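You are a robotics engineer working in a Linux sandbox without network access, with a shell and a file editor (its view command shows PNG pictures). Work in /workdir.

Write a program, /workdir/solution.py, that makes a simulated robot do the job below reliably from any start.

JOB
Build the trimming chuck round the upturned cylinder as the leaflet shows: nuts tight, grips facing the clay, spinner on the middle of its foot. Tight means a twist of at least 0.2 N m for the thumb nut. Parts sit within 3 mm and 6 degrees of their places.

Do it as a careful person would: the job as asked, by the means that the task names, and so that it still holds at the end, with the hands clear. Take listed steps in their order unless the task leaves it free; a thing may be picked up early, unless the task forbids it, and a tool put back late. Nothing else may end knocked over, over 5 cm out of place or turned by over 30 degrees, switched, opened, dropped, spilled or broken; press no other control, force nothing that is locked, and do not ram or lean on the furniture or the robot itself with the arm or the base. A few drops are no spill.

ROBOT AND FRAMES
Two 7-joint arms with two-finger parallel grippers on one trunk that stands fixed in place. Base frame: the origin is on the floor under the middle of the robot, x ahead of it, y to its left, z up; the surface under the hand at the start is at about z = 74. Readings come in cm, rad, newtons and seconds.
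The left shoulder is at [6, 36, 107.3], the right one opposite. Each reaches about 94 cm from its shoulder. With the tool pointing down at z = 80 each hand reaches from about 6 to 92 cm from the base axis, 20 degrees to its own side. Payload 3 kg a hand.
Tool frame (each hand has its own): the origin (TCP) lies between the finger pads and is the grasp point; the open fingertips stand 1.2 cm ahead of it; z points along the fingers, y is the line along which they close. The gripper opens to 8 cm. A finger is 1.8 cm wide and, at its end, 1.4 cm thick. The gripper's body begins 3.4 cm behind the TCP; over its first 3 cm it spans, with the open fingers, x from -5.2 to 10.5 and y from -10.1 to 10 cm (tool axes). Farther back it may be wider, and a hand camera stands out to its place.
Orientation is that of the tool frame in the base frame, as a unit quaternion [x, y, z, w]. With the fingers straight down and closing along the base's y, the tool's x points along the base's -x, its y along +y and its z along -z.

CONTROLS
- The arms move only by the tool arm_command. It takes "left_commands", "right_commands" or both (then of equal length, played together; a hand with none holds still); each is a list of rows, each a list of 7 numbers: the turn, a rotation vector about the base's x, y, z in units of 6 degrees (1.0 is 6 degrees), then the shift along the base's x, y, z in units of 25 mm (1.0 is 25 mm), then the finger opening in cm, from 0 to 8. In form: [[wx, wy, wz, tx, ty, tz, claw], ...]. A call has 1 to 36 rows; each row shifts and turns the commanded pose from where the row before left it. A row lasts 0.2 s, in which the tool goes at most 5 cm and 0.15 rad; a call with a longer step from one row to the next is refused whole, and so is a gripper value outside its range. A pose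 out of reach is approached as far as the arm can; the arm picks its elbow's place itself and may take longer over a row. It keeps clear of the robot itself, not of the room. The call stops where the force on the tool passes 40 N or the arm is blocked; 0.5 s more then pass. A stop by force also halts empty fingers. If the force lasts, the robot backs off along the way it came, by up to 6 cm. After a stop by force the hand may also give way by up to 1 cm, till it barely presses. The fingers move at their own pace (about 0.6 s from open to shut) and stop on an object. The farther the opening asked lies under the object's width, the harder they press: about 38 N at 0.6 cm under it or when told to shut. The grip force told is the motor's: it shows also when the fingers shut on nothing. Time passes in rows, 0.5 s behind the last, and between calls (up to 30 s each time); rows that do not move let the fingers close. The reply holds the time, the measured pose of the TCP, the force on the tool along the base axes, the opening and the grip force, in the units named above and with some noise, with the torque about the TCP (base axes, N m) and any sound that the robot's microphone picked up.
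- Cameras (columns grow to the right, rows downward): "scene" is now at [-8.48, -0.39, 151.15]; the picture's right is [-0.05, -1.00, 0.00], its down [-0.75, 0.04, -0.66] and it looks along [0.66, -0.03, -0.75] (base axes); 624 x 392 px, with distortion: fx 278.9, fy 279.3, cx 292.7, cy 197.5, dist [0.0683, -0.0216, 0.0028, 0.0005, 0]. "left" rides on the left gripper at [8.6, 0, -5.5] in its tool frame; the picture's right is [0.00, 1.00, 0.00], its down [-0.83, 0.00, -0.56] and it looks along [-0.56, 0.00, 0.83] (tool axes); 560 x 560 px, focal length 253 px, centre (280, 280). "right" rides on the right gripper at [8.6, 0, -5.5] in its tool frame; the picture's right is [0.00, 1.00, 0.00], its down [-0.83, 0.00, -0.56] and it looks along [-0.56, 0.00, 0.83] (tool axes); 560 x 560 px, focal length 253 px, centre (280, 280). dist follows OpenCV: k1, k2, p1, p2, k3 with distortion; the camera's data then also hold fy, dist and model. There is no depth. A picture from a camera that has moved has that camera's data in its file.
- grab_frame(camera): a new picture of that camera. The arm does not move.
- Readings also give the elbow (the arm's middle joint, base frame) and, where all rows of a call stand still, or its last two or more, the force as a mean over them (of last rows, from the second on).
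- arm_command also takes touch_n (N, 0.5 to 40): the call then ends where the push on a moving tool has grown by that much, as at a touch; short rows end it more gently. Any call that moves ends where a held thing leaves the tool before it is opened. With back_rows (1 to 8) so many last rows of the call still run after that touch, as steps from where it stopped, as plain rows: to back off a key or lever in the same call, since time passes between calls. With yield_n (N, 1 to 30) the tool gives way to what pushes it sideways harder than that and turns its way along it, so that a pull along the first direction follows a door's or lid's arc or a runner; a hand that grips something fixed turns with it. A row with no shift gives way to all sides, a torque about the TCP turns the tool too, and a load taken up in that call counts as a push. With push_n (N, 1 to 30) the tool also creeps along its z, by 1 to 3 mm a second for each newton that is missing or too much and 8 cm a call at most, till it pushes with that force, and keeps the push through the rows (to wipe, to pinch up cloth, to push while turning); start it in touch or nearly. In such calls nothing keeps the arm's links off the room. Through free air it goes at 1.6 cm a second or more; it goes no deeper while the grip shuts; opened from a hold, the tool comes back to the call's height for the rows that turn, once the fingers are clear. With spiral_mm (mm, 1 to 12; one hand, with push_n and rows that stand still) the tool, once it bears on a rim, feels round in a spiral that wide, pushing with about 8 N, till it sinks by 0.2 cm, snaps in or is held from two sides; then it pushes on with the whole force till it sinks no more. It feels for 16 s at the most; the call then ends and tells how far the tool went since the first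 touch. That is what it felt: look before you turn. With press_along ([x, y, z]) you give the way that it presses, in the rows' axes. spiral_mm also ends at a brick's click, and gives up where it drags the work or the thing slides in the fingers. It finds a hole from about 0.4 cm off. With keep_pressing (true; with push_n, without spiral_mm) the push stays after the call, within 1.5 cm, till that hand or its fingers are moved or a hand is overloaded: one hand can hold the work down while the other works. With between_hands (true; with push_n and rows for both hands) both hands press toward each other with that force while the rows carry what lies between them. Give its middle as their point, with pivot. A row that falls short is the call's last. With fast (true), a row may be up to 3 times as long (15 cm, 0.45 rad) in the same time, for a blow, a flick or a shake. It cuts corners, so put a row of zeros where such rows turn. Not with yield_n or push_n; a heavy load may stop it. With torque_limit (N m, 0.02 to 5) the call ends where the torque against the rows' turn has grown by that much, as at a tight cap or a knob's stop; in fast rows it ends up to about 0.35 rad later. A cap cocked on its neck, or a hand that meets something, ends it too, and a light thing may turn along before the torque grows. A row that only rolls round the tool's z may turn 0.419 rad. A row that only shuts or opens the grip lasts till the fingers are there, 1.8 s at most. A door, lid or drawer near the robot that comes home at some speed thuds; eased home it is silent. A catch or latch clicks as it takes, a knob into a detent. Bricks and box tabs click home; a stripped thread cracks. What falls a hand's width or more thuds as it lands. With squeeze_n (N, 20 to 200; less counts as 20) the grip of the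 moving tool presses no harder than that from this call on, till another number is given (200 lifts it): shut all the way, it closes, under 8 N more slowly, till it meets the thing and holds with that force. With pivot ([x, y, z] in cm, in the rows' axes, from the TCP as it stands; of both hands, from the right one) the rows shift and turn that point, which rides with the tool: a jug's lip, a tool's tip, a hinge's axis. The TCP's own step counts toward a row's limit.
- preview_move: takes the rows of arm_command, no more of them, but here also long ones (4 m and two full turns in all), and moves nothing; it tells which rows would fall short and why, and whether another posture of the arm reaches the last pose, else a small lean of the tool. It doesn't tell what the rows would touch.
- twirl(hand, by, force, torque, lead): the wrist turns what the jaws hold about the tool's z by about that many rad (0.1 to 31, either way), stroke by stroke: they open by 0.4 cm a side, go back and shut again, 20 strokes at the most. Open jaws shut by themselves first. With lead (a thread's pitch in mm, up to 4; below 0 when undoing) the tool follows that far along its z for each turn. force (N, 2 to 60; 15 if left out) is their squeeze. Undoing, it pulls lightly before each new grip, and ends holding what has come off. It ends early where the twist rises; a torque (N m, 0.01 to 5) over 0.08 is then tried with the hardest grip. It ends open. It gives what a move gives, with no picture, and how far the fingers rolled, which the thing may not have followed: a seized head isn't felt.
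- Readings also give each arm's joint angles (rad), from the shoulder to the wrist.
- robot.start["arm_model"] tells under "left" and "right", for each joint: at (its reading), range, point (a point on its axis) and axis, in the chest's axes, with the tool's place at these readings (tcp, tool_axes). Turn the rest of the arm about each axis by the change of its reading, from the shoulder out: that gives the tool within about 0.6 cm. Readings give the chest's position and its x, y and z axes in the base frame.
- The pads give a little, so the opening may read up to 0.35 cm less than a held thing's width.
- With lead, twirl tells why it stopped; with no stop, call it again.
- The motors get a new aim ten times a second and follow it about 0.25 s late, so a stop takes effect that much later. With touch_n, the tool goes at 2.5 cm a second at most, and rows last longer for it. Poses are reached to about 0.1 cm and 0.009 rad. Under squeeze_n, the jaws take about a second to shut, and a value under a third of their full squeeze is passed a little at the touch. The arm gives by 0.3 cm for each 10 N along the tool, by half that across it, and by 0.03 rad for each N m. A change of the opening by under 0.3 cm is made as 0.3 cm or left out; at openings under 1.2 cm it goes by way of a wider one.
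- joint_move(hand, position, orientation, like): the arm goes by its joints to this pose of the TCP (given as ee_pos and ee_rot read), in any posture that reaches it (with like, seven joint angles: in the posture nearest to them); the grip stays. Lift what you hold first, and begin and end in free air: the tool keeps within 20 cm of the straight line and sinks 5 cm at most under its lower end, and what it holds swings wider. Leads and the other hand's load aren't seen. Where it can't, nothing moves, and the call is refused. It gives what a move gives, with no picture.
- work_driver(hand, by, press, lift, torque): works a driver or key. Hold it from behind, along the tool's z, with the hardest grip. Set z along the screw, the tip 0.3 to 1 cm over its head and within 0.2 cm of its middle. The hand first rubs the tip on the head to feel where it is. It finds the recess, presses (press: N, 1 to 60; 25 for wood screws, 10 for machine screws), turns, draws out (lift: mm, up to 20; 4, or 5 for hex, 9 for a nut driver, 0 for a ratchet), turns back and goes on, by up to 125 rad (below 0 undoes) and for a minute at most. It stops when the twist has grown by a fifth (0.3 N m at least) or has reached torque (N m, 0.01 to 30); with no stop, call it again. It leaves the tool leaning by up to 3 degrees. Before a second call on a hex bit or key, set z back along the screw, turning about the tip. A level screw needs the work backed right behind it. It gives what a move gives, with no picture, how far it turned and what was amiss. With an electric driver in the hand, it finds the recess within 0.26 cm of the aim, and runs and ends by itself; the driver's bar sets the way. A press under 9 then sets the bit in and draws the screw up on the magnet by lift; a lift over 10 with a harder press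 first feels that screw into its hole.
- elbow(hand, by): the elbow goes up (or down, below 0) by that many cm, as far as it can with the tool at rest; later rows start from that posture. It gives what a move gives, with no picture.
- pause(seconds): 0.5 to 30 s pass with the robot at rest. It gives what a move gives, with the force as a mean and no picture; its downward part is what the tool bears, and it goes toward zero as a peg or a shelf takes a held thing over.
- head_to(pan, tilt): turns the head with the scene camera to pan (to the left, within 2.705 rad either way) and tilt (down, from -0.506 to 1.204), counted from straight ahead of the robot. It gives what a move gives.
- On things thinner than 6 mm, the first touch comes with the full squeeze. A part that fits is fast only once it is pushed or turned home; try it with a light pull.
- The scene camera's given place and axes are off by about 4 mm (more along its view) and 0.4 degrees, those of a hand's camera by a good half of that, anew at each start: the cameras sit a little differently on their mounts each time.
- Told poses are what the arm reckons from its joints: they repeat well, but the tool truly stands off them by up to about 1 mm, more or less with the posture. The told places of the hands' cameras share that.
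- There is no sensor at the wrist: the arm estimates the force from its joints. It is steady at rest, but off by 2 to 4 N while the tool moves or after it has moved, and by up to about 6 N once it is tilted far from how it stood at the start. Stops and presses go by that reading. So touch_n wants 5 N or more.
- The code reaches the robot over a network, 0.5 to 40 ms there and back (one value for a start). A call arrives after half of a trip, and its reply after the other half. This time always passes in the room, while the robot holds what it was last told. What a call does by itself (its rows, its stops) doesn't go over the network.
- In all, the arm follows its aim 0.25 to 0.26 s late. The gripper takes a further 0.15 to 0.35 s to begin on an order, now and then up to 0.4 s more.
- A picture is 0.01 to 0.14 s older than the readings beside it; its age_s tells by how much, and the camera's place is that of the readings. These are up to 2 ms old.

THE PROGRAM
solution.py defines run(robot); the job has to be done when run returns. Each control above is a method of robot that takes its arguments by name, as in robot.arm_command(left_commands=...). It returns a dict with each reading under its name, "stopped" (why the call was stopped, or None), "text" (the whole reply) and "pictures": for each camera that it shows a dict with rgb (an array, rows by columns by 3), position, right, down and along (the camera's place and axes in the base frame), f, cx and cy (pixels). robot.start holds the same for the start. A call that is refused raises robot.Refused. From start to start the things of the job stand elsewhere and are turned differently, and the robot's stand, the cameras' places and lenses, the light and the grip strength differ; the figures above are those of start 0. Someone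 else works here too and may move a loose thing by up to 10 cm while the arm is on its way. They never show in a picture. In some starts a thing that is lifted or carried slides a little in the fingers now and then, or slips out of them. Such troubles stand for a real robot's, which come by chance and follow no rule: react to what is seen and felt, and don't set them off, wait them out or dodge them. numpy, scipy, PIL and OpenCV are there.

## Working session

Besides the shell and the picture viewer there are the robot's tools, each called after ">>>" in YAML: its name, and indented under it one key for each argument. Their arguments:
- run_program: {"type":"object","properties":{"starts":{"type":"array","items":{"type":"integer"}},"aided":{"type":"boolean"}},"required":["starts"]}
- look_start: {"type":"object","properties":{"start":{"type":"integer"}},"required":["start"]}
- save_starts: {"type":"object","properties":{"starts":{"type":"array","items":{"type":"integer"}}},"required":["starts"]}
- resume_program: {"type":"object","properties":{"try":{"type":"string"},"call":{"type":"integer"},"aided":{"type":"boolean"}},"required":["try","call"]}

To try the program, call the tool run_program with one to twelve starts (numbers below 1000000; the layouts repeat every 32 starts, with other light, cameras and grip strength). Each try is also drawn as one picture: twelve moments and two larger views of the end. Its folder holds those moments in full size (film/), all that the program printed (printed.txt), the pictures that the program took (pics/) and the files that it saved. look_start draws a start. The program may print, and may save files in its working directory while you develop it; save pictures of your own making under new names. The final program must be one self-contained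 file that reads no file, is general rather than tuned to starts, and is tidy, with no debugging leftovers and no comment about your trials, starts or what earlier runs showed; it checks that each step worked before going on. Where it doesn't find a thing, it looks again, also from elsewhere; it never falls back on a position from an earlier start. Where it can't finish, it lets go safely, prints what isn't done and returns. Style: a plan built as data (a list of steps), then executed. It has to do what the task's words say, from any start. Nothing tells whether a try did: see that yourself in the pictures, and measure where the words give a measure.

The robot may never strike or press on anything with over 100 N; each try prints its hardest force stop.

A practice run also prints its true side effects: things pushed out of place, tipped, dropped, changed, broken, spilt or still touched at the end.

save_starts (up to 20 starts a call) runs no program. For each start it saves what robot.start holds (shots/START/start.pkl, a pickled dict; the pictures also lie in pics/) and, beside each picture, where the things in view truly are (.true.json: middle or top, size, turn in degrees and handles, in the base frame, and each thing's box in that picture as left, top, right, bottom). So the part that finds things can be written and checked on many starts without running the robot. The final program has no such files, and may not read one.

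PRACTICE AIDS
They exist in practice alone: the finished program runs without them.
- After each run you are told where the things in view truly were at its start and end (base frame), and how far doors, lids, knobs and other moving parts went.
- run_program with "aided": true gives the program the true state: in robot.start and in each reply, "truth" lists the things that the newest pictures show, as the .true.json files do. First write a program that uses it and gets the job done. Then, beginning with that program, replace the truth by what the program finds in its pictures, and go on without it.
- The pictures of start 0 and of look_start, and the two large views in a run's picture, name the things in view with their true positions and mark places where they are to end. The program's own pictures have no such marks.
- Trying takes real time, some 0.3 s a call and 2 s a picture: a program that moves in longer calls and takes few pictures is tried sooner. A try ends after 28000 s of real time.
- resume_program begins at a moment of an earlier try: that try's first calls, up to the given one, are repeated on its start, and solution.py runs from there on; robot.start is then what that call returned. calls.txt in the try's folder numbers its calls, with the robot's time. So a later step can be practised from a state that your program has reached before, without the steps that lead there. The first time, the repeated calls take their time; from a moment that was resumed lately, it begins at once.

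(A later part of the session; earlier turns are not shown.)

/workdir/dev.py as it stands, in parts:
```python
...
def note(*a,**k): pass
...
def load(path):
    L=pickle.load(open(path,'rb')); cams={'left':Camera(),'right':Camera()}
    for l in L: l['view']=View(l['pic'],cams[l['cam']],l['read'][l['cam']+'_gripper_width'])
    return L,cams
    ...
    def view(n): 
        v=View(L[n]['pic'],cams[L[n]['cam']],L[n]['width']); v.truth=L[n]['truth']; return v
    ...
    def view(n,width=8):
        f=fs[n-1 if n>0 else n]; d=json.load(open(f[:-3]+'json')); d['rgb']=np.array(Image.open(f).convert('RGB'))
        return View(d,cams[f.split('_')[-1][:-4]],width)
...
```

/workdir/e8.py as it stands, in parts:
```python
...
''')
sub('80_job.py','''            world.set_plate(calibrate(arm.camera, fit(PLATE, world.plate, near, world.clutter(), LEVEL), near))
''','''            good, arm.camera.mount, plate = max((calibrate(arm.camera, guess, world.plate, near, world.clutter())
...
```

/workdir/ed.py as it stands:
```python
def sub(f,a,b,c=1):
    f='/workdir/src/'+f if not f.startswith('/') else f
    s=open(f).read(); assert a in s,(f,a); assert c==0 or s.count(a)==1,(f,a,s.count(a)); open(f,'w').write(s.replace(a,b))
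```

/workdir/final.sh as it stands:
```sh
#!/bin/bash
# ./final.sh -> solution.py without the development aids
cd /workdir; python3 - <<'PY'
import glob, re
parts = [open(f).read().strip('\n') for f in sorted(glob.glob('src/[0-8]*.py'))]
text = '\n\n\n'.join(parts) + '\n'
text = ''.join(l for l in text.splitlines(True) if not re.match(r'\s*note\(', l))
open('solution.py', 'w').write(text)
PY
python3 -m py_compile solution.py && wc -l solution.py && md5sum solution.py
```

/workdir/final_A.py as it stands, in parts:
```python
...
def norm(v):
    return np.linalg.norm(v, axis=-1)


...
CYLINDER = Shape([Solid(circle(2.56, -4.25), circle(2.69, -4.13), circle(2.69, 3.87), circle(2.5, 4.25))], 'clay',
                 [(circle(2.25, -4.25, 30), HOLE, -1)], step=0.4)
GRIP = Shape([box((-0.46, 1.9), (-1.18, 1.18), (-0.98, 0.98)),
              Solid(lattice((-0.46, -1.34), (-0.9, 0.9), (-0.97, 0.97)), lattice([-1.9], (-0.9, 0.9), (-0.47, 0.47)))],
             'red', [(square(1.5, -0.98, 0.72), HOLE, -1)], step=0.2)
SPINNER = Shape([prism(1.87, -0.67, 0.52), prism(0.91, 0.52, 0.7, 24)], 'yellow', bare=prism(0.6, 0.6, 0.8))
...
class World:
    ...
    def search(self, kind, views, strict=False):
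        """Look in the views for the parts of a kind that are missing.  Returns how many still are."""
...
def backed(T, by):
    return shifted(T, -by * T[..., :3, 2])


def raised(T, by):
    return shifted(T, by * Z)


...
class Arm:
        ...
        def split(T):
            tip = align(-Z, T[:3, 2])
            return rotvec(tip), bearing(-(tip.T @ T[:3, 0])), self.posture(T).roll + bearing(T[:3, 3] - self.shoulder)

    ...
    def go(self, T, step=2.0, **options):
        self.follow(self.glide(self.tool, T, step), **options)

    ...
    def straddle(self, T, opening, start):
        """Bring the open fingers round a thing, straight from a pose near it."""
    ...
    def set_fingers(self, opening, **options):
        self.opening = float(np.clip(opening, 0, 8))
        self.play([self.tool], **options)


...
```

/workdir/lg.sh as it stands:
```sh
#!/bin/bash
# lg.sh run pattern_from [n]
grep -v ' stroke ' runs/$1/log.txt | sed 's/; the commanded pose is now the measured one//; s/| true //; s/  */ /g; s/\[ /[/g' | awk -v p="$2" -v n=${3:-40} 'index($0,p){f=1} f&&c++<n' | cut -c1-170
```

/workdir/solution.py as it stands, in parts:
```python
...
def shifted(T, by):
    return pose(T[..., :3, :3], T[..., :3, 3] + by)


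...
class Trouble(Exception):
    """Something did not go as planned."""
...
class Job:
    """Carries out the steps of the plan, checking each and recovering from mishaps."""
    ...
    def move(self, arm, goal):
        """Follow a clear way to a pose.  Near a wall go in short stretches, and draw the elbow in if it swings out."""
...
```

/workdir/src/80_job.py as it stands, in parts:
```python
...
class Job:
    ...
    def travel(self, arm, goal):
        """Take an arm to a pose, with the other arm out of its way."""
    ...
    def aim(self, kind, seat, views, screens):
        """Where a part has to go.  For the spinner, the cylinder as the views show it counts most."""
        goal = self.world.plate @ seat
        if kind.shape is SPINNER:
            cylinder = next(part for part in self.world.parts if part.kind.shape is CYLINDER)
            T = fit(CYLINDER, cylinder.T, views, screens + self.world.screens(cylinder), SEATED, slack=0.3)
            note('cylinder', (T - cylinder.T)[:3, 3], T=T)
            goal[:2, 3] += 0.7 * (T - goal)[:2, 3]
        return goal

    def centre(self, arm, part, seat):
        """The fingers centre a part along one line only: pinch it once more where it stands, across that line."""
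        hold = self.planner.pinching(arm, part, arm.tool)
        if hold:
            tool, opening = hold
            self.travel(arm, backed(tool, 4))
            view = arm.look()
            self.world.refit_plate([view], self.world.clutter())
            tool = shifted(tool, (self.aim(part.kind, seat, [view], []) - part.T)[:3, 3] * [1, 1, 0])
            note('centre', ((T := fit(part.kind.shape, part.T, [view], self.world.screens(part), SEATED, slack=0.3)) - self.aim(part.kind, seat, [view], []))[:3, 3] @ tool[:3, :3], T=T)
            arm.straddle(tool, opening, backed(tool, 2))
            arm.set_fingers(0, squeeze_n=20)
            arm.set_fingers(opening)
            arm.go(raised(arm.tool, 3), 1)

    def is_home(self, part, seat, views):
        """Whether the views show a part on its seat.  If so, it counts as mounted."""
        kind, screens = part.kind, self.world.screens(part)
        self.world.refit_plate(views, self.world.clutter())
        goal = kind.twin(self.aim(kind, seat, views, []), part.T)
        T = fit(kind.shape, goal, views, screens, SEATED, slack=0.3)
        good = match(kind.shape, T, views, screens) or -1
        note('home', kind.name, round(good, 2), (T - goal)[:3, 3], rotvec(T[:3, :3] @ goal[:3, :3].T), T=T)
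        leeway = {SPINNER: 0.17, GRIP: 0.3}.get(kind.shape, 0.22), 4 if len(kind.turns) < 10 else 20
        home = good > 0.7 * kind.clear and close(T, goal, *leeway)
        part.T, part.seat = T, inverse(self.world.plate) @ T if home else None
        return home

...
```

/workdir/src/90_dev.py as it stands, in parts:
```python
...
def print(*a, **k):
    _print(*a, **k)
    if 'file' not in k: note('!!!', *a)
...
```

```bash
cd /workdir; cat > e9.py <<'E'
from ed import sub
sub('80_job.py','''            tool, opening = hold
            self.travel(arm, backed(tool, 4))
''','''            (tool, opening), clear = hold, part.kind.shape.radius
            self.travel(arm, backed(tool, clear + 2))
''')
sub('80_job.py','''            arm.straddle(tool, opening, backed(tool, 2))
            arm.set_fingers(0, squeeze_n=20)
            arm.set_fingers(opening)
            arm.go(raised(arm.tool, 3), 1)
''','''            arm.straddle(tool, opening, backed(tool, clear))
            arm.set_fingers(0, squeeze_n=20)
            arm.set_fingers(opening)
            arm.go(raised(arm.tool, clear + 1), 1)
''')
sub('80_job.py','''        if kind.shape is SPINNER:
            self.centre(''','''        if kind.shape in (CYLINDER, SPINNER):
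            self.centre(''')
E
python3 e9.py; cat build.sh; grep -n "set_fingers(6)" src/80_job.py
```

```text
#!/bin/bash
# ./build.sh [limit]  -> development build
cd /workdir; for f in src/[0-9]*.py; do cat $f; echo; done > solution.py
[ -n "$1" ] && echo "PLAN = $1" >> solution.py
python3 -m py_compile solution.py && wc -l solution.py
432:        move.arm.set_fingers(6)
479:        arm.set_fingers(6)
```

```bash
cd /workdir; ./build.sh "[s for s in PLAN if 'nut' not in s.name and 'grip' not in s.name]"; cat >> solution.py <<'E'
_aim,_insert,_N=Job.aim,Job.insert,[0,None]
def _ins(self,arm,move,seat):
    if arm.load.kind.shape is CYLINDER:
        R=move.place[:3,:3]; _N[1]=(0.25*R[:,0]+(0.4 if _N[0]==0 else 0)*R[:,1])*[1,1,0]; _N[0]+=1; note('OFFSET',_N[1])
    try: _insert(self,arm,move,seat)
    finally: _N[1]=None
Job.insert=_ins
Job.aim=lambda self,*a: _aim(self,*a) if _N[1] is None else shifted(_aim(self,*a),_N[1])
E
python3 -m py_compile solution.py
```

```text
2038 solution.py
```

>>> run_program:
  starts: [121,15,3,16]
  aided: true

```text
start 121: the program ran to its end; ended at 562 s after 397 calls; force stops 0; side effects: none; picture: runs/041_start121/film.png
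truly, at the start (base frame, cm): chuck plate middle [63.9, 7.5, 76.6], turned -93.0 degrees; chuck slider middle [77.0, 47.4, 75.4], turned -127.0 degrees; chuck rod middle [76.0, 41.0, 77.9], turned -90.0 degrees; rubber grip middle [40.5, -29.9, 75.0], turned -100.0 degrees; chuck slider middle [66.0, 34.5, 75.8], turned 0.0 degrees; chuck rod middle [76.0, 34.5, 77.9], turned -90.0 degrees; rubber grip middle [74.2, -24.5, 75.9], turned 65.0 degrees; chuck slider middle [45.7, 31.9, 74.9], turned 83.0 degrees; chuck rod middle [76.0, 28.0, 77.9], turned -90.0 degrees; rubber grip middle [63.4, -34.4, 75.0], turned 109.0 degrees; rim cushion middle [57.2, -20.9, 75.4], turned 15.0 degrees; leather-hard cylinder middle [90.0, -18.9, 78.2], turned 97.0 degrees; trimming spinner middle [66.5, -23.5, 75.6], turned -90.0 degrees; thumb nut middle [69.0, 50.4, 74.7], turned 23.0 degrees; thumb nut middle [70.6, 24.9, 75.6], turned -131.0 degrees; thumb nut middle [61.4, 28.0, 75.6], turned 38.0 degrees
truly, at the end (base frame, cm): chuck plate middle [63.9, 7.5, 76.6], turned -93.0 degrees; chuck slider middle [59.9, 1.2, 77.1], turned -123.0 degrees; chuck rod middle [61.5, 12.2, 79.2], turned -63.0 degrees; rubber grip middle [40.5, -29.9, 75.0], turned -100.0 degrees; chuck slider middle [71.3, 7.1, 77.1], turned -3.0 degrees; chuck rod middle [69.2, 7.2, 79.2], turned -93.0 degrees; rubber grip middle [74.2, -24.5, 75.9], turned 65.0 degrees; chuck slider middle [60.6, 14.0, 77.1], turned 117.0 degrees; chuck rod middle [61.0, 2.9, 79.2], turned -123.0 degrees; rubber grip middle [63.4, -34.4, 75.0], turned 109.0 degrees; rim cushion middle [63.9, 7.4, 76.7], turned 55.0 degrees; leather-hard cylinder middle [63.9, 7.4, 81.4], turned 106.0 degrees; trimming spinner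 middle [64.0, 7.3, 86.4], turned -92.0 degrees; thumb nut middle [69.0, 50.4, 74.7], turned 23.0 degrees; thumb nut middle [70.6, 24.9, 75.6], turned -131.0 degrees; thumb nut middle [61.4, 28.0, 75.6], turned 38.0 degrees
mount a slider: the slider is not where it was
t 562 calls 397 pics 77 real 783 cpu 57 elbow -43.2

start 15: the program ran to its end; ended at 574 s after 382 calls; force stops 0; side effects: none; picture: runs/041_start15/film.png
truly, at the start (base frame, cm): chuck plate middle [73.0, 1.3, 76.6], turned -92.0 degrees; chuck slider middle [93.5, 39.5, 74.9], turned -103.0 degrees; chuck rod middle [81.0, 36.0, 77.9], turned -90.0 degrees; rubber grip middle [53.2, -34.5, 75.0], turned -149.0 degrees; chuck slider middle [71.0, 29.5, 75.8], turned 0.0 degrees; chuck rod middle [81.0, 29.5, 77.9], turned -90.0 degrees; rubber grip middle [89.3, -23.6, 75.0], turned 147.0 degrees; chuck slider middle [72.5, 45.1, 74.9], turned 20.0 degrees; chuck rod middle [81.0, 23.0, 77.9], turned -90.0 degrees; rubber grip middle [77.1, -25.6, 75.9], turned 41.0 degrees; rim cushion middle [45.5, -25.0, 74.5], turned -70.0 degrees; leather-hard cylinder middle [76.6, -41.3, 76.7], turned -175.0 degrees; trimming spinner middle [71.5, -28.5, 75.6], turned -90.0 degrees; thumb nut middle [51.5, 30.9, 74.7], turned -97.0 degrees; thumb nut middle [58.1, 48.4, 74.7], turned 10.0 degrees; thumb nut middle [67.5, 38.4, 75.6], turned 91.0 degrees
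truly, at the end (base frame, cm): chuck plate middle [70.2, 3.2, 76.6], turned -77.0 degrees; chuck slider middle [68.1, -3.9, 77.1], turned -107.0 degrees; chuck rod middle [75.6, 4.4, 79.2], turned -77.0 degrees; rubber grip middle [53.2, -34.5, 75.0], turned -149.0 degrees; chuck slider middle [77.5, 4.8, 77.1], turned 13.0 degrees; chuck rod middle [68.7, -2.0, 79.2], turned -107.0 degrees; rubber grip middle [89.3, -23.6, 75.0], turned 147.0 degrees; chuck slider middle [65.2, 8.6, 77.1], turned 133.0 degrees; chuck rod middle [66.6, 7.1, 79.2], turned -137.0 degrees; rubber grip middle [77.1, -25.6, 75.9], turned 41.0 degrees; rim cushion middle [70.3, 3.3, 76.7], turned -56.0 degrees; leather-hard cylinder middle [70.0, 3.3, 81.4], turned 170.0 degrees; trimming spinner middle [70.1, 3.3, 86.4], turned -106.0 degrees; thumb nut middle [51.5, 30.9, 74.7], turned -97.0 degrees; thumb nut middle [58.1, 48.4, 74.7], turned 10.0 degrees; thumb nut middle [67.5, 38.4, 75.6], turned 91.0 degrees
t 574 calls 382 pics 73 real 827 cpu 51 elbow -49.41

start 3: the program ran to its end; ended at 583 s after 434 calls; force stops 0; side effects: none; picture: runs/041_start3/film.png
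truly, at the start (base frame, cm): chuck plate middle [68.1, 19.9, 76.6], turned -86.0 degrees; chuck slider middle [37.4, 51.7, 74.9], turned -83.0 degrees; chuck rod middle [76.0, 51.0, 77.9], turned -90.0 degrees; rubber grip middle [65.3, -1.3, 75.9], turned 91.0 degrees; chuck slider middle [66.0, 44.5, 75.8], turned 0.0 degrees; chuck rod middle [76.0, 44.5, 77.9], turned -90.0 degrees; rubber grip middle [72.8, -18.6, 75.9], turned -56.0 degrees; chuck slider middle [49.6, 41.9, 74.9], turned 107.0 degrees; chuck rod middle [76.0, 38.0, 77.9], turned -90.0 degrees; rubber grip middle [47.9, -22.1, 75.0], turned 102.0 degrees; rim cushion middle [71.5, 1.6, 75.4], turned -88.0 degrees; leather-hard cylinder middle [74.8, -11.9, 79.1], turned 91.0 degrees; trimming spinner middle [66.5, -13.5, 75.6], turned -90.0 degrees; thumb nut middle [72.4, 42.5, 75.6], turned -114.0 degrees; thumb nut middle [47.1, 26.8, 74.7], turned -120.0 degrees; thumb nut middle [68.3, 61.2, 74.7], turned -144.0 degrees
truly, at the end (base frame, cm): chuck plate middle [68.1, 19.9, 76.6], turned -86.0 degrees; chuck slider middle [64.0, 26.1, 77.1], turned 124.0 degrees; chuck rod middle [65.8, 15.0, 79.2], turned -116.0 degrees; rubber grip middle [65.3, -1.3, 75.9], turned 91.0 degrees; chuck slider middle [75.6, 20.4, 77.1], turned 4.0 degrees; chuck rod middle [65.1, 24.4, 79.2], turned -56.0 degrees; rubber grip middle [72.8, -18.6, 75.9], turned -56.0 degrees; chuck slider middle [64.9, 13.3, 77.1], turned -116.0 degrees; rubber grip middle [47.9, -22.1, 75.0], turned 102.0 degrees; rim cushion middle [68.2, 19.9, 76.7], turned -100.0 degrees; leather-hard cylinder middle [68.2, 20.0, 81.4], turned 104.0 degrees; trimming spinner middle [68.3, 20.0, 86.4], turned -88.0 degrees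; thumb nut middle [72.4, 42.5, 75.6], turned -114.0 degrees; thumb nut middle [47.1, 26.8, 74.7], turned -120.0 degrees; trimming board middle [66.0, -8.5, 74.4], turned -90.0 degrees; slider board middle [66.0, 44.5, 75.3], turned -90.0 degrees
t 583 calls 434 pics 73 real 852 cpu 47 elbow -36.4

start 16: the program ran to its end; ended at 612 s after 409 calls; force stops 0; side effects: none; picture: runs/041_start16/film.png
truly, at the start (base frame, cm): chuck plate middle [78.2, 3.3, 76.6], turned -93.0 degrees; chuck slider middle [78.2, 20.5, 75.8], turned -68.0 degrees; chuck rod middle [86.0, 36.0, 77.9], turned -90.0 degrees; rubber grip middle [90.4, -24.1, 75.8], turned -52.0 degrees; chuck slider middle [76.0, 29.5, 75.8], turned 0.0 degrees; chuck rod middle [86.0, 29.5, 77.9], turned -90.0 degrees; rubber grip middle [55.7, -20.6, 75.0], turned -97.0 degrees; chuck slider middle [56.4, 20.3, 74.9], turned 134.0 degrees; chuck rod middle [86.0, 23.0, 77.9], turned -90.0 degrees; rubber grip middle [70.0, -20.5, 75.9], turned -25.0 degrees; rim cushion middle [76.3, -43.3, 74.5], turned 63.0 degrees; leather-hard cylinder middle [82.9, -14.9, 79.1], turned 167.0 degrees; trimming spinner middle [76.9, -27.6, 75.6], turned -90.0 degrees; thumb nut middle [59.2, 40.1, 74.7], turned -32.0 degrees; thumb nut middle [75.8, 48.3, 74.7], turned -128.0 degrees; thumb nut middle [67.5, 19.4, 75.6], turned 8.0 degrees
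truly, at the end (base frame, cm): chuck plate middle [75.0, 4.9, 76.6], turned -73.0 degrees; chuck slider middle [73.3, -2.3, 77.1], turned -103.0 degrees; chuck rod middle [80.2, 6.5, 79.2], turned -73.0 degrees; rubber grip middle [90.4, -24.1, 75.8], turned -52.0 degrees; chuck slider middle [69.6, 9.9, 77.1], turned 137.0 degrees; chuck rod middle [71.1, 8.5, 79.2], turned -133.0 degrees; rubber grip middle [55.7, -20.6, 75.0], turned -97.0 degrees; chuck slider middle [82.1, 7.1, 77.1], turned 17.0 degrees; chuck rod middle [73.8, -0.3, 79.2], turned -103.0 degrees; rubber grip middle [70.0, -20.5, 75.9], turned -25.0 degrees; rim cushion middle [75.0, 4.9, 76.7], turned 157.0 degrees; leather-hard cylinder middle [74.8, 5.0, 81.4], turned 175.0 degrees; trimming spinner middle [74.8, 5.0, 86.4], turned -91.0 degrees; thumb nut middle [59.2, 40.1, 74.7], turned -32.0 degrees; thumb nut middle [75.8, 48.3, 74.7], turned -128.0 degrees; thumb nut middle [67.5, 19.4, 75.6], turned 8.0 degrees
mount a cushion: the cushion is not where it was
mount a rod: the rod is not where it was
t 612 calls 409 pics 81 real 892 cpu 59 elbow -40.4
```

```bash
cd /workdir; for s in 121 15 3 16; do echo "## $s"; ./lg.sh 041_start$s 'mount a cylinder' 70 | grep -v ' plate \| load \|STOP'; done
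```

```text
## 121
[378s c253 p55] ===== mount a cylinder 0 
[389s c259 p56] follow cylinder 0.42 0.07 1.03 cylinder err [-0.19 -0.07 0.04] yaw 1/97.0 tilt 0/0
[389s c259 p56] move cylinder right True 7.6 lean 24 24 open 7.2 
[392s c261 p57] follow cylinder 0.36 0.05 4.3 cylinder err [-0.15 -0.06 0.01] yaw 5/97.0 tilt 0/0
[392s c261 p57] move cylinder right True 7.1 lean 24 24 open 7.2 
[393s c263 p58] follow cylinder 0.3 0.08 5.62 cylinder err [-0.2 -0.12 0.02] yaw -1/97.0 tilt 0/0
[393s c263 p58] move cylinder right True 7.6 lean 24 24 open 7.2 
[395s c265 p59] follow cylinder 0.31 0.01 2.05 cylinder err [-0.19 -0.12 0.02] yaw 2/97.0 tilt 0/0
[408s c274 p59] gripped 5.37 [1.8 -0.9 -0.6] 
[408s c275 p60] record 0.31 -0.1 [-0.11 -0.03 0.15] [0.21 0.56 -0.08] cylinder err [-0.23 -0.08 -0.08] yaw 2/97.0 tilt 1/0
[410s c276 p60] OFFSET [-0.44 0.15 -0. ] 
[424s c288 p61] touch 0.05 [2.1 -1.4 3.4] [0.04 -0.06] 
[434s c295 p62] centre [-0.23 0.17 -0.03] cylinder err [-0.04 0.01 0.02] yaw -4/93.0 tilt 0/0
[449s c307 p63] home cylinder 0.83 [-0.17 0.19 -0. ] [0.05 0.11 -0.45] cylinder err [-0.06 -0.02 -0.02] yaw -4/93.0 tilt 0/0
[453s c310 p64] home cylinder 0.73 [-0.17 0.23 -0.02] [-0.11 0.01 -2.32] cylinder err [-0.07 -0. -0.05] yaw -6/93.0 tilt 0/0
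[453s c310 p64] follow cylinder 0.54 0.01 0.96 cylinder err [-0.07 0. -0.05] yaw -7/93.0 tilt 0/0
[455s c312 p65] follow cylinder 0.45 0.05 2.4 cylinder err [-0.08 -0.03 -0.02] yaw -9/93.0 tilt 0/0
[455s c312 p65] move cylinder right True 0.3 lean 0 0 open 7.2 
[457s c314 p66] follow cylinder 0.46 0.04 7.14 cylinder err [-0.08 -0.02 -0.06] yaw -1/93.0 tilt 0/0
[457s c314 p66] move cylinder right True 0.3 lean 0 0 open 7.2 
[459s c316 p67] follow cylinder 0.48 0.03 0.73 cylinder err [-0.1 -0.03 -0.04] yaw -2/93.0 tilt 0/0
[470s c325 p67] gripped 5.39 [-0.2 -1.2 -0.3] 
[470s c326 p68] record 0.64 0.49 [-0.04 -0.01 0.01] [-0.19 0.24 0.13] cylinder err [-0.1 -0.03 -0.04] yaw -17/93.0 tilt 0/0
[472s c327 p68] OFFSET [-0.19 -0.17 -0. ] 
[480s c334 p69] touch -0.02 [0.3 -3.3 3.7] [0.09 -0.01] 
[490s c341 p70] centre [0.07 0.14 0.02] cylinder err [-0.1 0.07 -0.03] yaw -4/106.0 tilt 0/0
[505s c353 p71] home cylinder 0.79 [0.02 -0.12 -0.01] [0.1 0.15 2.94] cylinder err [-0.05 -0.04 -0.01] yaw -0/106.0 tilt 0/0
[505s c353 p71] ===== mount a spinner 0 
[508s c355 p72] follow spinner 0.84 0.25 1.22 spinner err [-0.04 0.01 -0.02] yaw 0/-90.0 tilt 0/0
[508s c355 p72] move spinner right True 0.9 lean 0 0 open 5.54 
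[508s c355 p72] elbow [30.41 -43.2 127.71] 19.8 
[510s c356 p72] now [29.29 -36.11 130.21] 
[512s c358 p73] follow spinner 0.84 0.01 1.72 spinner err [-0.03 0.01 -0.03] yaw -2/-90.0 tilt 0/0
[523s c367 p73] gripped 3.54 [-0.6 -2.7 -1. ] 
[523s c368 p74] record 1.08 0.28 [-0.2 -0.01 0.14] [0.31 1.25 0. ] spinner err [0.02 -0.07 -0.03] yaw -2/-90.0 tilt 0/1
[529s c372 p75] cylinder [0.01 0. -0.01] cylinder err [-0.04 -0.02 -0.01] yaw 1/106.0 tilt 0/0
[535s c377 p75] touch 0.06 [0.7 -2.2 -0.2] [0.07 -0.03] 
[543s c383 p76] cylinder [-0.02 0. -0.01] cylinder err [-0.1 -0.05 -0.04] yaw 3/106.0 tilt 0/0
[543s c383 p76] cylinder [-0.02 0. -0.01] cylinder err [-0.1 -0.05 -0.04] yaw 3/106.0 tilt 0/0
[543s c383 p76] centre [0.01 -0. -0.03] spinner err [-0.1 -0.02 -0.07] yaw -3/-92.0 tilt 2/0
[557s c395 p77] cylinder [-0.01 0.01 -0.01] cylinder err [-0.08 -0.04 -0.04] yaw 2/106.0 tilt 0/0
[557s c395 p77] home spinner 0.87 [0.06 -0.06 -0.03] [-0.25 0.16 0.63] spinner err [-0.12 0.03 -0.13] yaw -3/-92.0 tilt 0/0
[562s c397 p77] !!! t 562 calls 397 pics 77 real 783 cpu 57 elbow -43.2 
## 15
[420s c265 p57] ===== mount a cylinder 0 
[427s c269 p58] follow cylinder 0.55 0.09 0.11 cylinder err [-0.02 0.14 -0.01] yaw 5/-175.0 tilt 90/90
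[427s c269 p58] move cylinder right False 8.8 lean 32 False open 7.2 
[433s c273 p58] elbow [32.7 -49.1 120.82] 18.9 
[434s c274 p58] now [33.01 -48. 121.2 ] 
[435s c275 p58] elbow [32.99 -49.41 119.81] 18.59 
[436s c276 p58] now [33.69 -47.31 120.39] 
[438s c278 p59] follow cylinder 0.52 0.04 0.28 cylinder err [-0.01 0.14 -0.05] yaw 5/-175.0 tilt 90/90
[449s c287 p59] gripped 5.34 [-3.5 0.3 0.6] 
[449s c288 p60] record 0.89 0.67 [-0.02 0. -0. ] [0.07 -0.39 0.12] cylinder err [-0.03 0.14 -0.05] yaw 5/-176.0 tilt 90/90
[451s c289 p60] set down 57 [40.12 4.2 80.9 ] 
[472s c303 p61] follow cylinder 0.64 0.09 4.01 cylinder err [-0.02 0.01 0.05] yaw -4/161.0 tilt 0/0
[472s c303 p61] move cylinder right True 0.5 lean 0 0 open 7.2 
[474s c305 p62] follow cylinder 0.6 0.01 5.28 cylinder err [-0.03 0.02 0.04] yaw -9/161.0 tilt 0/0
[474s c305 p62] move cylinder right True 0.4 lean 0 0 open 7.2 
[476s c307 p63] follow cylinder 0.62 0.02 2.63 cylinder err [-0.04 -0. 0.05] yaw 3/161.0 tilt 0/0
[488s c316 p63] gripped 5.38 [-1.4 -0.1 0.5] 
[488s c317 p64] record 0.48 0.33 [-0.03 0. 0.04] [0.1 -0.09 -0.02] cylinder err [-0.08 0.03 0.05] yaw -42/161.0 tilt 0/0
[489s c318 p64] OFFSET [-0.47 0. -0. ] 
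[499s c325 p65] touch 0.05 [-1.3 0.1 1.7] [0.11 0.01] 
[508s c331 p66] centre [-0.22 0.31 0. ] cylinder err [-0.02 -0.01 0.05] yaw -30/170.0 tilt 0/0
[523s c343 p67] home cylinder 0.84 [-0.19 0.11 -0. ] [0.01 0. -0.35] cylinder err [-0.01 0.05 0.05] yaw -33/170.0 tilt 0/0
[523s c343 p67] ===== mount a spinner 0 
[526s c345 p68] follow spinner 0.87 0.12 1.12 spinner err [0.02 0.01 0.04] yaw -2/-90.0 tilt 0/0
[526s c345 p68] move spinner right True 0.9 lean 0 0 open 5.54 
[528s c347 p69] follow spinner 0.86 0.01 0.97 spinner err [0.02 0.01 0.04] yaw -1/-90.0 tilt 0/0
[539s c356 p69] gripped 3.55 [-1.8 -0.2 0.2] 
[539s c357 p70] record 0.99 0.1 [-0.27 0.01 0.26] [0.01 -0.49 -0. ] spinner err [0.02 0.01 0.04] yaw -1/-90.0 tilt 0/0
[545s c361 p71] cylinder [-0.01 -0.01 -0.01] cylinder err [-0.02 0. 0.01] yaw -30/170.0 tilt 0/0
[551s c366 p71] touch 0.07 [-1.3 0.2 5.5] [0.05 0.03] 
[560s c372 p72] cylinder [-0.02 -0.02 -0.01] cylinder err [-0.05 0.03 0.02] yaw -32/170.0 tilt 0/0
[560s c372 p72] cylinder [-0.02 -0.02 -0.01] cylinder err [-0.05 0.03 0.02] yaw -32/170.0 tilt 0/0
[560s c372 p72] centre [0.01 0.04 -0.04] spinner err [-0.12 0.02 -0.01] yaw -16/-106.0 tilt 0/0
[570s c381 p73] cylinder [-0.02 -0.01 -0.01] cylinder err [-0.03 0.04 0.01] yaw -31/170.0 tilt 0/0
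[570s c381 p73] home spinner 0.91 [0.06 0.05 -0.03] [-1.31 0.89 0.92] spinner err [-0.01 0.07 -0.09] yaw -16/-106.0 tilt 2/0
[574s c382 p73] !!! t 574 calls 382 pics 73 real 827 cpu 51 elbow -49.41 
## 3
[376s c266 p52] ===== mount a cylinder 0 
[380s c267 p52] elbow [10.9 -36.19 139.61] 16.81 
[380s c268 p52] now [10.9 -36.1 139.59] 
[382s c269 p52] elbow [16.28 -34.8 138.29] 18.2 
[383s c270 p52] now [16.28 -34.8 138.29] 
[384s c271 p52] elbow [21.61 -33.01 135.9 ] 19.99 
[385s c272 p52] now [21.61 -33.01 135.9 ] 
[387s c275 p53] follow cylinder 0.69 0.16 1.89 cylinder err [-0.1 0. 0.03] yaw -10/91.0 tilt 0/0
[387s c275 p53] move cylinder right True 3.0 lean 16 16 open 7.2 
[389s c277 p54] follow cylinder 0.61 0.02 4.31 cylinder err [-0.09 -0. 0.01] yaw 1/91.0 tilt 0/0
[389s c277 p54] move cylinder right True 3.0 lean 16 16 open 7.2 
[391s c279 p55] follow cylinder 0.49 0.03 3.74 cylinder err [-0.11 -0.01 0.02] yaw -11/91.0 tilt 0/0
[403s c288 p55] gripped 5.39 [-0.7 0.7 -1.1] 
[403s c289 p56] record 0.5 0.06 [-0.07 0.04 0.1 ] [-0.06 -0.08 0.08] cylinder err [-0.11 -0.03 0.02] yaw -11/91.0 tilt 0/0
[404s c290 p56] OFFSET [-0.42 0.2 -0. ] 
[414s c297 p57] touch 0.06 [-0.3 2. 1.8] [0.02 0.01] 
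[424s c304 p58] centre [-0.27 0.29 0.16] cylinder err [-0.08 -0.04 -0.01] yaw -1/105.0 tilt 0/0
[438s c316 p59] home cylinder 0.57 [-0.19 0.29 -0.02] [0.11 0.02 3.34] cylinder err [-0.09 0.02 -0.05] yaw 7/105.0 tilt 0/0
[442s c319 p60] home cylinder 0.47 [-0.27 0.28 -0.03] [0.44 0.29 -2.64] cylinder err [-0.05 -0.02 -0.04] yaw 1/105.0 tilt 1/0
[442s c319 p60] follow cylinder 0.27 0.01 7.25 cylinder err [-0.06 -0.01 -0.05] yaw 39/105.0 tilt 1/0
[450s c324 p60] elbow [17.69 -33.4 137.7 ] 19.6 
[451s c325 p60] now [17.69 -33.4 137.7 ] 
[452s c326 p60] elbow [15.79 -33.92 138.41] 19.08 
[453s c327 p60] now [15.79 -33.92 138.41] 
[454s c328 p60] elbow [14.09 -34.3 138.89] 18.7 
[455s c329 p60] now [14.09 -34.3 138.89] 
[456s c330 p60] elbow [12.48 -34.6 139.31] 18.4 
[457s c331 p60] now [12.61 -34.6 139.3 ] 
[458s c332 p60] elbow [11.4 -35. 139.48] 18.0 
[459s c333 p60] now [11.4 -35. 139.48] 
[463s c336 p61] follow cylinder 0.49 0.11 4.92 cylinder err [0.05 0.02 -0.03] yaw 4/105.0 tilt 0/0
[463s c336 p61] move cylinder left True 0.3 lean 0 1 open 7.2 
[464s c338 p62] follow cylinder 0.46 0.04 0.95 cylinder err [0.05 0.01 -0.07] yaw -10/105.0 tilt 0/0
[476s c347 p62] gripped 5.3 [-3.9 1.2 0.5] 
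[476s c348 p63] record 0.58 0.43 [-0. -0.01 0.02] [0.27 0.03 0.03] cylinder err [0.05 -0.03 -0.17] yaw -10/105.0 tilt 0/1
[478s c349 p63] OFFSET [-0.25 -0.02 0. ] 
[485s c356 p64] touch -0.0 [-2.7 0.5 -1. ] [0. 0.02] 
[493s c362 p65] centre [0.12 -0.26 -0.03] cylinder err [-0.03 0.06 -0.05] yaw -12/104.0 tilt 0/0
[508s c374 p66] home cylinder 0.77 [0.01 0.11 0. ] [-0.04 -0.03 0.17] cylinder err [-0.05 0.05 -0.1 ] yaw -11/104.0 tilt 0/0
[508s c374 p66] ===== mount a spinner 0 
[512s c375 p66] elbow [10.9 -35.1 139.6] 17.9 
[513s c376 p66] now [10.9 -35.1 139.6] 
[514s c377 p66] elbow [15.3 -35.2 138.6] 17.8 
[515s c378 p66] now [15.3 -35.2 138.6] 
[516s c379 p66] elbow [20.31 -34.9 136.61] 18.1 
[517s c380 p66] now [20.31 -34.9 136.61] 
[518s c381 p66] elbow [25.08 -33.8 133.7 ] 19.2 
[519s c382 p66] now [25.08 -33.8 133.7 ] 
[521s c385 p67] follow spinner 0.86 0.19 0.34 spinner err [-0.13 0. -0.04] yaw 1/-90.0 tilt 0/0
[521s c385 p67] move spinner left True 1.8 lean 0 0 open 5.54 
[524s c387 p67] elbow [22.68 -34.31 135.3 ] 18.69 
[525s c388 p67] now [22.81 -34.31 135.32] 
[526s c389 p67] elbow [17.81 -35.1 137.81] 17.9 
[527s c390 p67] now [17.81 -35.1 137.81] 
[528s c391 p67] elbow [13.01 -35.2 139.2 ] 17.8 
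[529s c392 p67] now [13.01 -35.2 139.2 ] 
[534s c395 p68] follow spinner 0.8 0.26 0.51 spinner err [0.01 0.22 -0.04] yaw 2/-90.0 tilt 0/0
[534s c395 p68] move spinner left True 1.2 lean 0 0 open 5.54 
[536s c397 p69] follow spinner 0.8 0.0 0.6 spinner err [0.01 0.22 -0.04] yaw 1/-90.0 tilt 0/0
[548s c406 p69] gripped 3.54 [-2.4 0.3 -0.5] 
[548s c407 p70] record 0.73 0.42 [-0.06 0.01 0.09] [-0.35 -0.23 0.01] spinner err [0.03 0.22 -0.04] yaw 1/-90.0 tilt 0/1
## 16
[441s c283 p62] ===== mount a cylinder 0 
[449s c287 p63] follow cylinder 0.49 0.18 2.41 cylinder err [-0.04 -0.04 0.05] yaw 57/167.0 tilt 0/0
[449s c287 p63] move cylinder right True 1.0 lean 8 8 open 7.2 
[451s c289 p64] follow cylinder 0.47 0.01 0.51 cylinder err [-0.04 -0.03 0.05] yaw -4/167.0 tilt 0/0
[463s c298 p64] gripped 5.35 [1.9 0.1 0.3] 
[463s c299 p65] record 0.59 0.01 [-0.07 0.04 0.12] [0.02 0.04 0.08] cylinder err [-0.04 -0.09 0.05] yaw 56/167.0 tilt 0/0
[464s c300 p65] OFFSET [-0.26 0.39 -0. ] 
[474s c307 p66] touch 0.06 [1.8 -0.4 0.9] [0.05 0.05] 
[482s c313 p67] centre [-0.32 0.24 0.04] cylinder err [-0.02 -0.1 0.01] yaw 61/173.0 tilt 0/0
[498s c325 p68] home cylinder 0.78 [-0.03 0.34 -0.01] [0.07 -0.04 -1.4 ] cylinder err [0.01 -0.09 -0.02] yaw 61/173.0 tilt 0/0
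[501s c327 p69] home cylinder 0.68 [-0.09 0.31 -0. ] [0.18 -0.47 -2.1 ] cylinder err [0.02 -0.09 -0.01] yaw 60/173.0 tilt 0/0
[501s c327 p69] follow cylinder 0.48 0.0 0.78 cylinder err [0.02 -0.09 -0.01] yaw -1/173.0 tilt 0/0
[510s c330 p70] follow cylinder 0.45 0.04 3.77 cylinder err [0.02 -0.05 -0.01] yaw 63/173.0 tilt 0/0
[510s c330 p70] move cylinder left True 0.3 lean 0 0 open 7.2 
[511s c332 p71] follow cylinder 0.43 0.01 2.49 cylinder err [0.01 -0.05 -0.01] yaw 60/173.0 tilt 0/0
[520s c338 p71] gripped 5.35 [0.4 -0.4 -1.3] 
[520s c339 p72] record 0.57 0.37 [-0.05 0. 0.04] [-0.32 0.44 -0.07] cylinder err [0.01 0.01 -0.11] yaw 60/173.0 tilt 0/0
[522s c340 p72] OFFSET [-0.25 -0.01 0. ] 
[530s c347 p73] touch -0.01 [-0.5 -0.3 1.1] [-0.04 0.04] 
[539s c353 p74] centre [0.12 -0.25 0.01] cylinder err [-0.04 0.06 -0.03] yaw 63/175.0 tilt 0/0
[554s c365 p75] home cylinder 0.68 [-0.17 0.09 0. ] [-0.11 -0.11 -1.33] cylinder err [-0.01 0.02 -0.02] yaw 61/175.0 tilt 0/0
[554s c365 p75] ===== mount a spinner 0 
[561s c369 p76] follow spinner 0.83 0.03 1.06 spinner err [-0.11 -0.01 -0.02] yaw 2/-90.0 tilt 0/0
[561s c369 p76] move spinner right True 1.6 lean 8 8 open 5.54 
[563s c371 p77] follow spinner 0.78 0.01 0.18 spinner err [-0.11 -0.01 -0.02] yaw 2/-90.0 tilt 0/0
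[574s c379 p77] gripped 3.55 [-0.3 -1.4 0.3] 
[574s c380 p78] record 1.09 0.2 [-0.22 0.03 0.21] [0.07 1.17 -0.02] spinner err [-0.11 -0.01 -0.02] yaw 2/-90.0 tilt 0/0
[579s c384 p79] cylinder [0. -0.03 -0.01] cylinder err [0. -0.05 -0.04] yaw 61/175.0 tilt 0/0
[586s c389 p79] touch 0.04 [0.3 -0.3 4.9] [0.03 -0.01] 
[594s c395 p80] cylinder [0.03 -0.04 -0.01] cylinder err [-0. -0.09 -0.03] yaw 62/175.0 tilt 0/0
[594s c395 p80] cylinder [0.03 -0.04 -0.01] cylinder err [-0. -0.09 -0.03] yaw 62/175.0 tilt 0/0
[594s c395 p80] centre [0.02 -0.1 0. ] spinner err [-0.07 -0.06 -0.11] yaw 2/-91.0 tilt 2/0
[608s c407 p81] cylinder [0.02 -0.03 -0.01] cylinder err [-0.02 -0.08 -0.01] yaw 62/175.0 tilt 0/0
[608s c407 p81] home spinner 0.85 [-0.05 0.01 -0.04] [-1.38 0.51 2.13] spinner err [-0.02 -0.1 -0.12] yaw 4/-91.0 tilt 1/0
[612s c409 p81] !!! t 612 calls 409 pics 81 real 892 cpu 59 elbow -40.4 
```

```bash
cd /workdir; python3 - <<'E'
import glob,re,numpy as np
for k in ('cylinder','spinner'):
    out=[]
    for f in sorted(glob.glob('runs/03[0249]_*/log.txt')):
        L=[l for l in open(f) if f' home {k} ' in l]
        if L:
            v=np.array(re.search(r'home \w+ \S+ \[(.*?)\]',L[0]).group(1).split(),float); out.append((round(float(np.linalg.norm(v)),2),f.split('/')[1][9:],len(L)))
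    print(k,len(out),np.percentile([o[0] for o in out],[50,80,90]),sorted(out)[-8:])
E
```

```text
cylinder 47 [0.07 0.09 0.11] [(0.1, '65', 1), (0.1, '66', 1), (0.11, '101', 1), (0.11, '103', 1), (0.11, '107', 1), (0.11, '92', 1), (0.12, '79', 1), (0.13, '86', 1)]
spinner 46 [0.07  0.1   0.115] [(0.1, '84', 1), (0.11, '66', 1), (0.11, '81', 1), (0.12, '107', 1), (0.12, '85', 1), (0.14, '109', 1), (0.14, '75', 1), (0.4, '74', 3)]
```

```bash
cd /workdir; cat > e10.py <<'E'
from ed import sub
sub('80_job.py','''            (tool, opening), clear = hold, part.kind.shape.radius
            self.travel(arm, backed(tool, clear + 2))
''','''            tool, opening = hold
            self.travel(arm, backed(tool, 4))
''')
sub('80_job.py','''            arm.straddle(tool, opening, backed(tool, clear))
            arm.set_fingers(0, squeeze_n=20)
            arm.set_fingers(opening)
            arm.go(raised(arm.tool, clear + 1), 1)
''','''            arm.straddle(tool, opening, backed(tool, 2))
            arm.set_fingers(0, squeeze_n=20)
            arm.set_fingers(opening)
            arm.go(raised(arm.tool, 3), 1)
''')
sub('80_job.py','''        if kind.shape in (CYLINDER, SPINNER):
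            self.centre(''','''        if kind.shape is SPINNER:
            self.centre(''')
sub('80_job.py','{SPINNER: 0.17, GRIP: 0.3}','{CYLINDER: 0.17, SPINNER: 0.17, GRIP: 0.3}')
E
python3 e10.py; ./final.sh; awk 'length>120' solution.py; diff final_A.py solution.py
```

```text
1959 solution.py
ea8a24c9d016c06e653dcb62eb5b3408  solution.py
600,602c600,605
< def calibrate(camera, plate, views):
<     """Find how a camera sits on its mount, from views of the plate's rings.  Returns the plate's pose."""
<     change = np.zeros(10)
---
> def calibrate(camera, guess, plate, views, screens):
>     """Fit how a camera sits on its mount, from a guess of its shift, to views of the plate's rings.
> 
>     Returns (match, the camera's mount, the plate's pose).
>     """
>     change, camera.mount = np.r_[guess, np.zeros(7)], pose(p=guess)
604c607
<     camera.mount, start = np.eye(4), plate
---
>     start = plate = fit(PLATE, plate, views, screens, LEVEL)
620c623
<     return plate
---
>     return match(RINGS, plate, views, PLATE.at(plate)[1:]) or -1, camera.mount, plate
1421a1425
> MOUNT_GUESSES = lattice(span(0.4, 0.4), span(0.4, 0.4), [0])
1498c1502,1506
<             world.set_plate(calibrate(arm.camera, fit(PLATE, world.plate, near, world.clutter(), LEVEL), near))
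---
>             good, arm.camera.mount, plate = max((calibrate(arm.camera, guess, world.plate, near, world.clutter())
>                                                  for guess in MOUNT_GUESSES), key=first)
>             if good < 0.3:
>                 raise Trouble(f'the {arm.name} camera does not see the rings on the plate as it should')
>             world.set_plate(plate)
1699c1707
<         leeway = {SPINNER: 0.17, GRIP: 0.3}.get(kind.shape, 0.22), 4 if len(kind.turns) < 10 else 20
---
>         leeway = {CYLINDER: 0.17, SPINNER: 0.17, GRIP: 0.3}.get(kind.shape, 0.22), 4 if len(kind.turns) < 10 else 20
```

```bash
cd /workdir; cat > e11.py <<'E'
from ed import sub
sub('80_job.py','''            if good < 0.3:
                raise Trouble(f'the {arm.name} camera''','''            if good < 0.25:
                self.planner.shunned += [view.tool for view in near]
                raise Trouble(f'the {arm.name} camera''')
E
python3 e11.py; ./final.sh; awk 'length>120' solution.py; cp solution.py final_B.py
```

```text
1960 solution.py
5f50a26eed31d0dfb62ae20198be3857  solution.py
```

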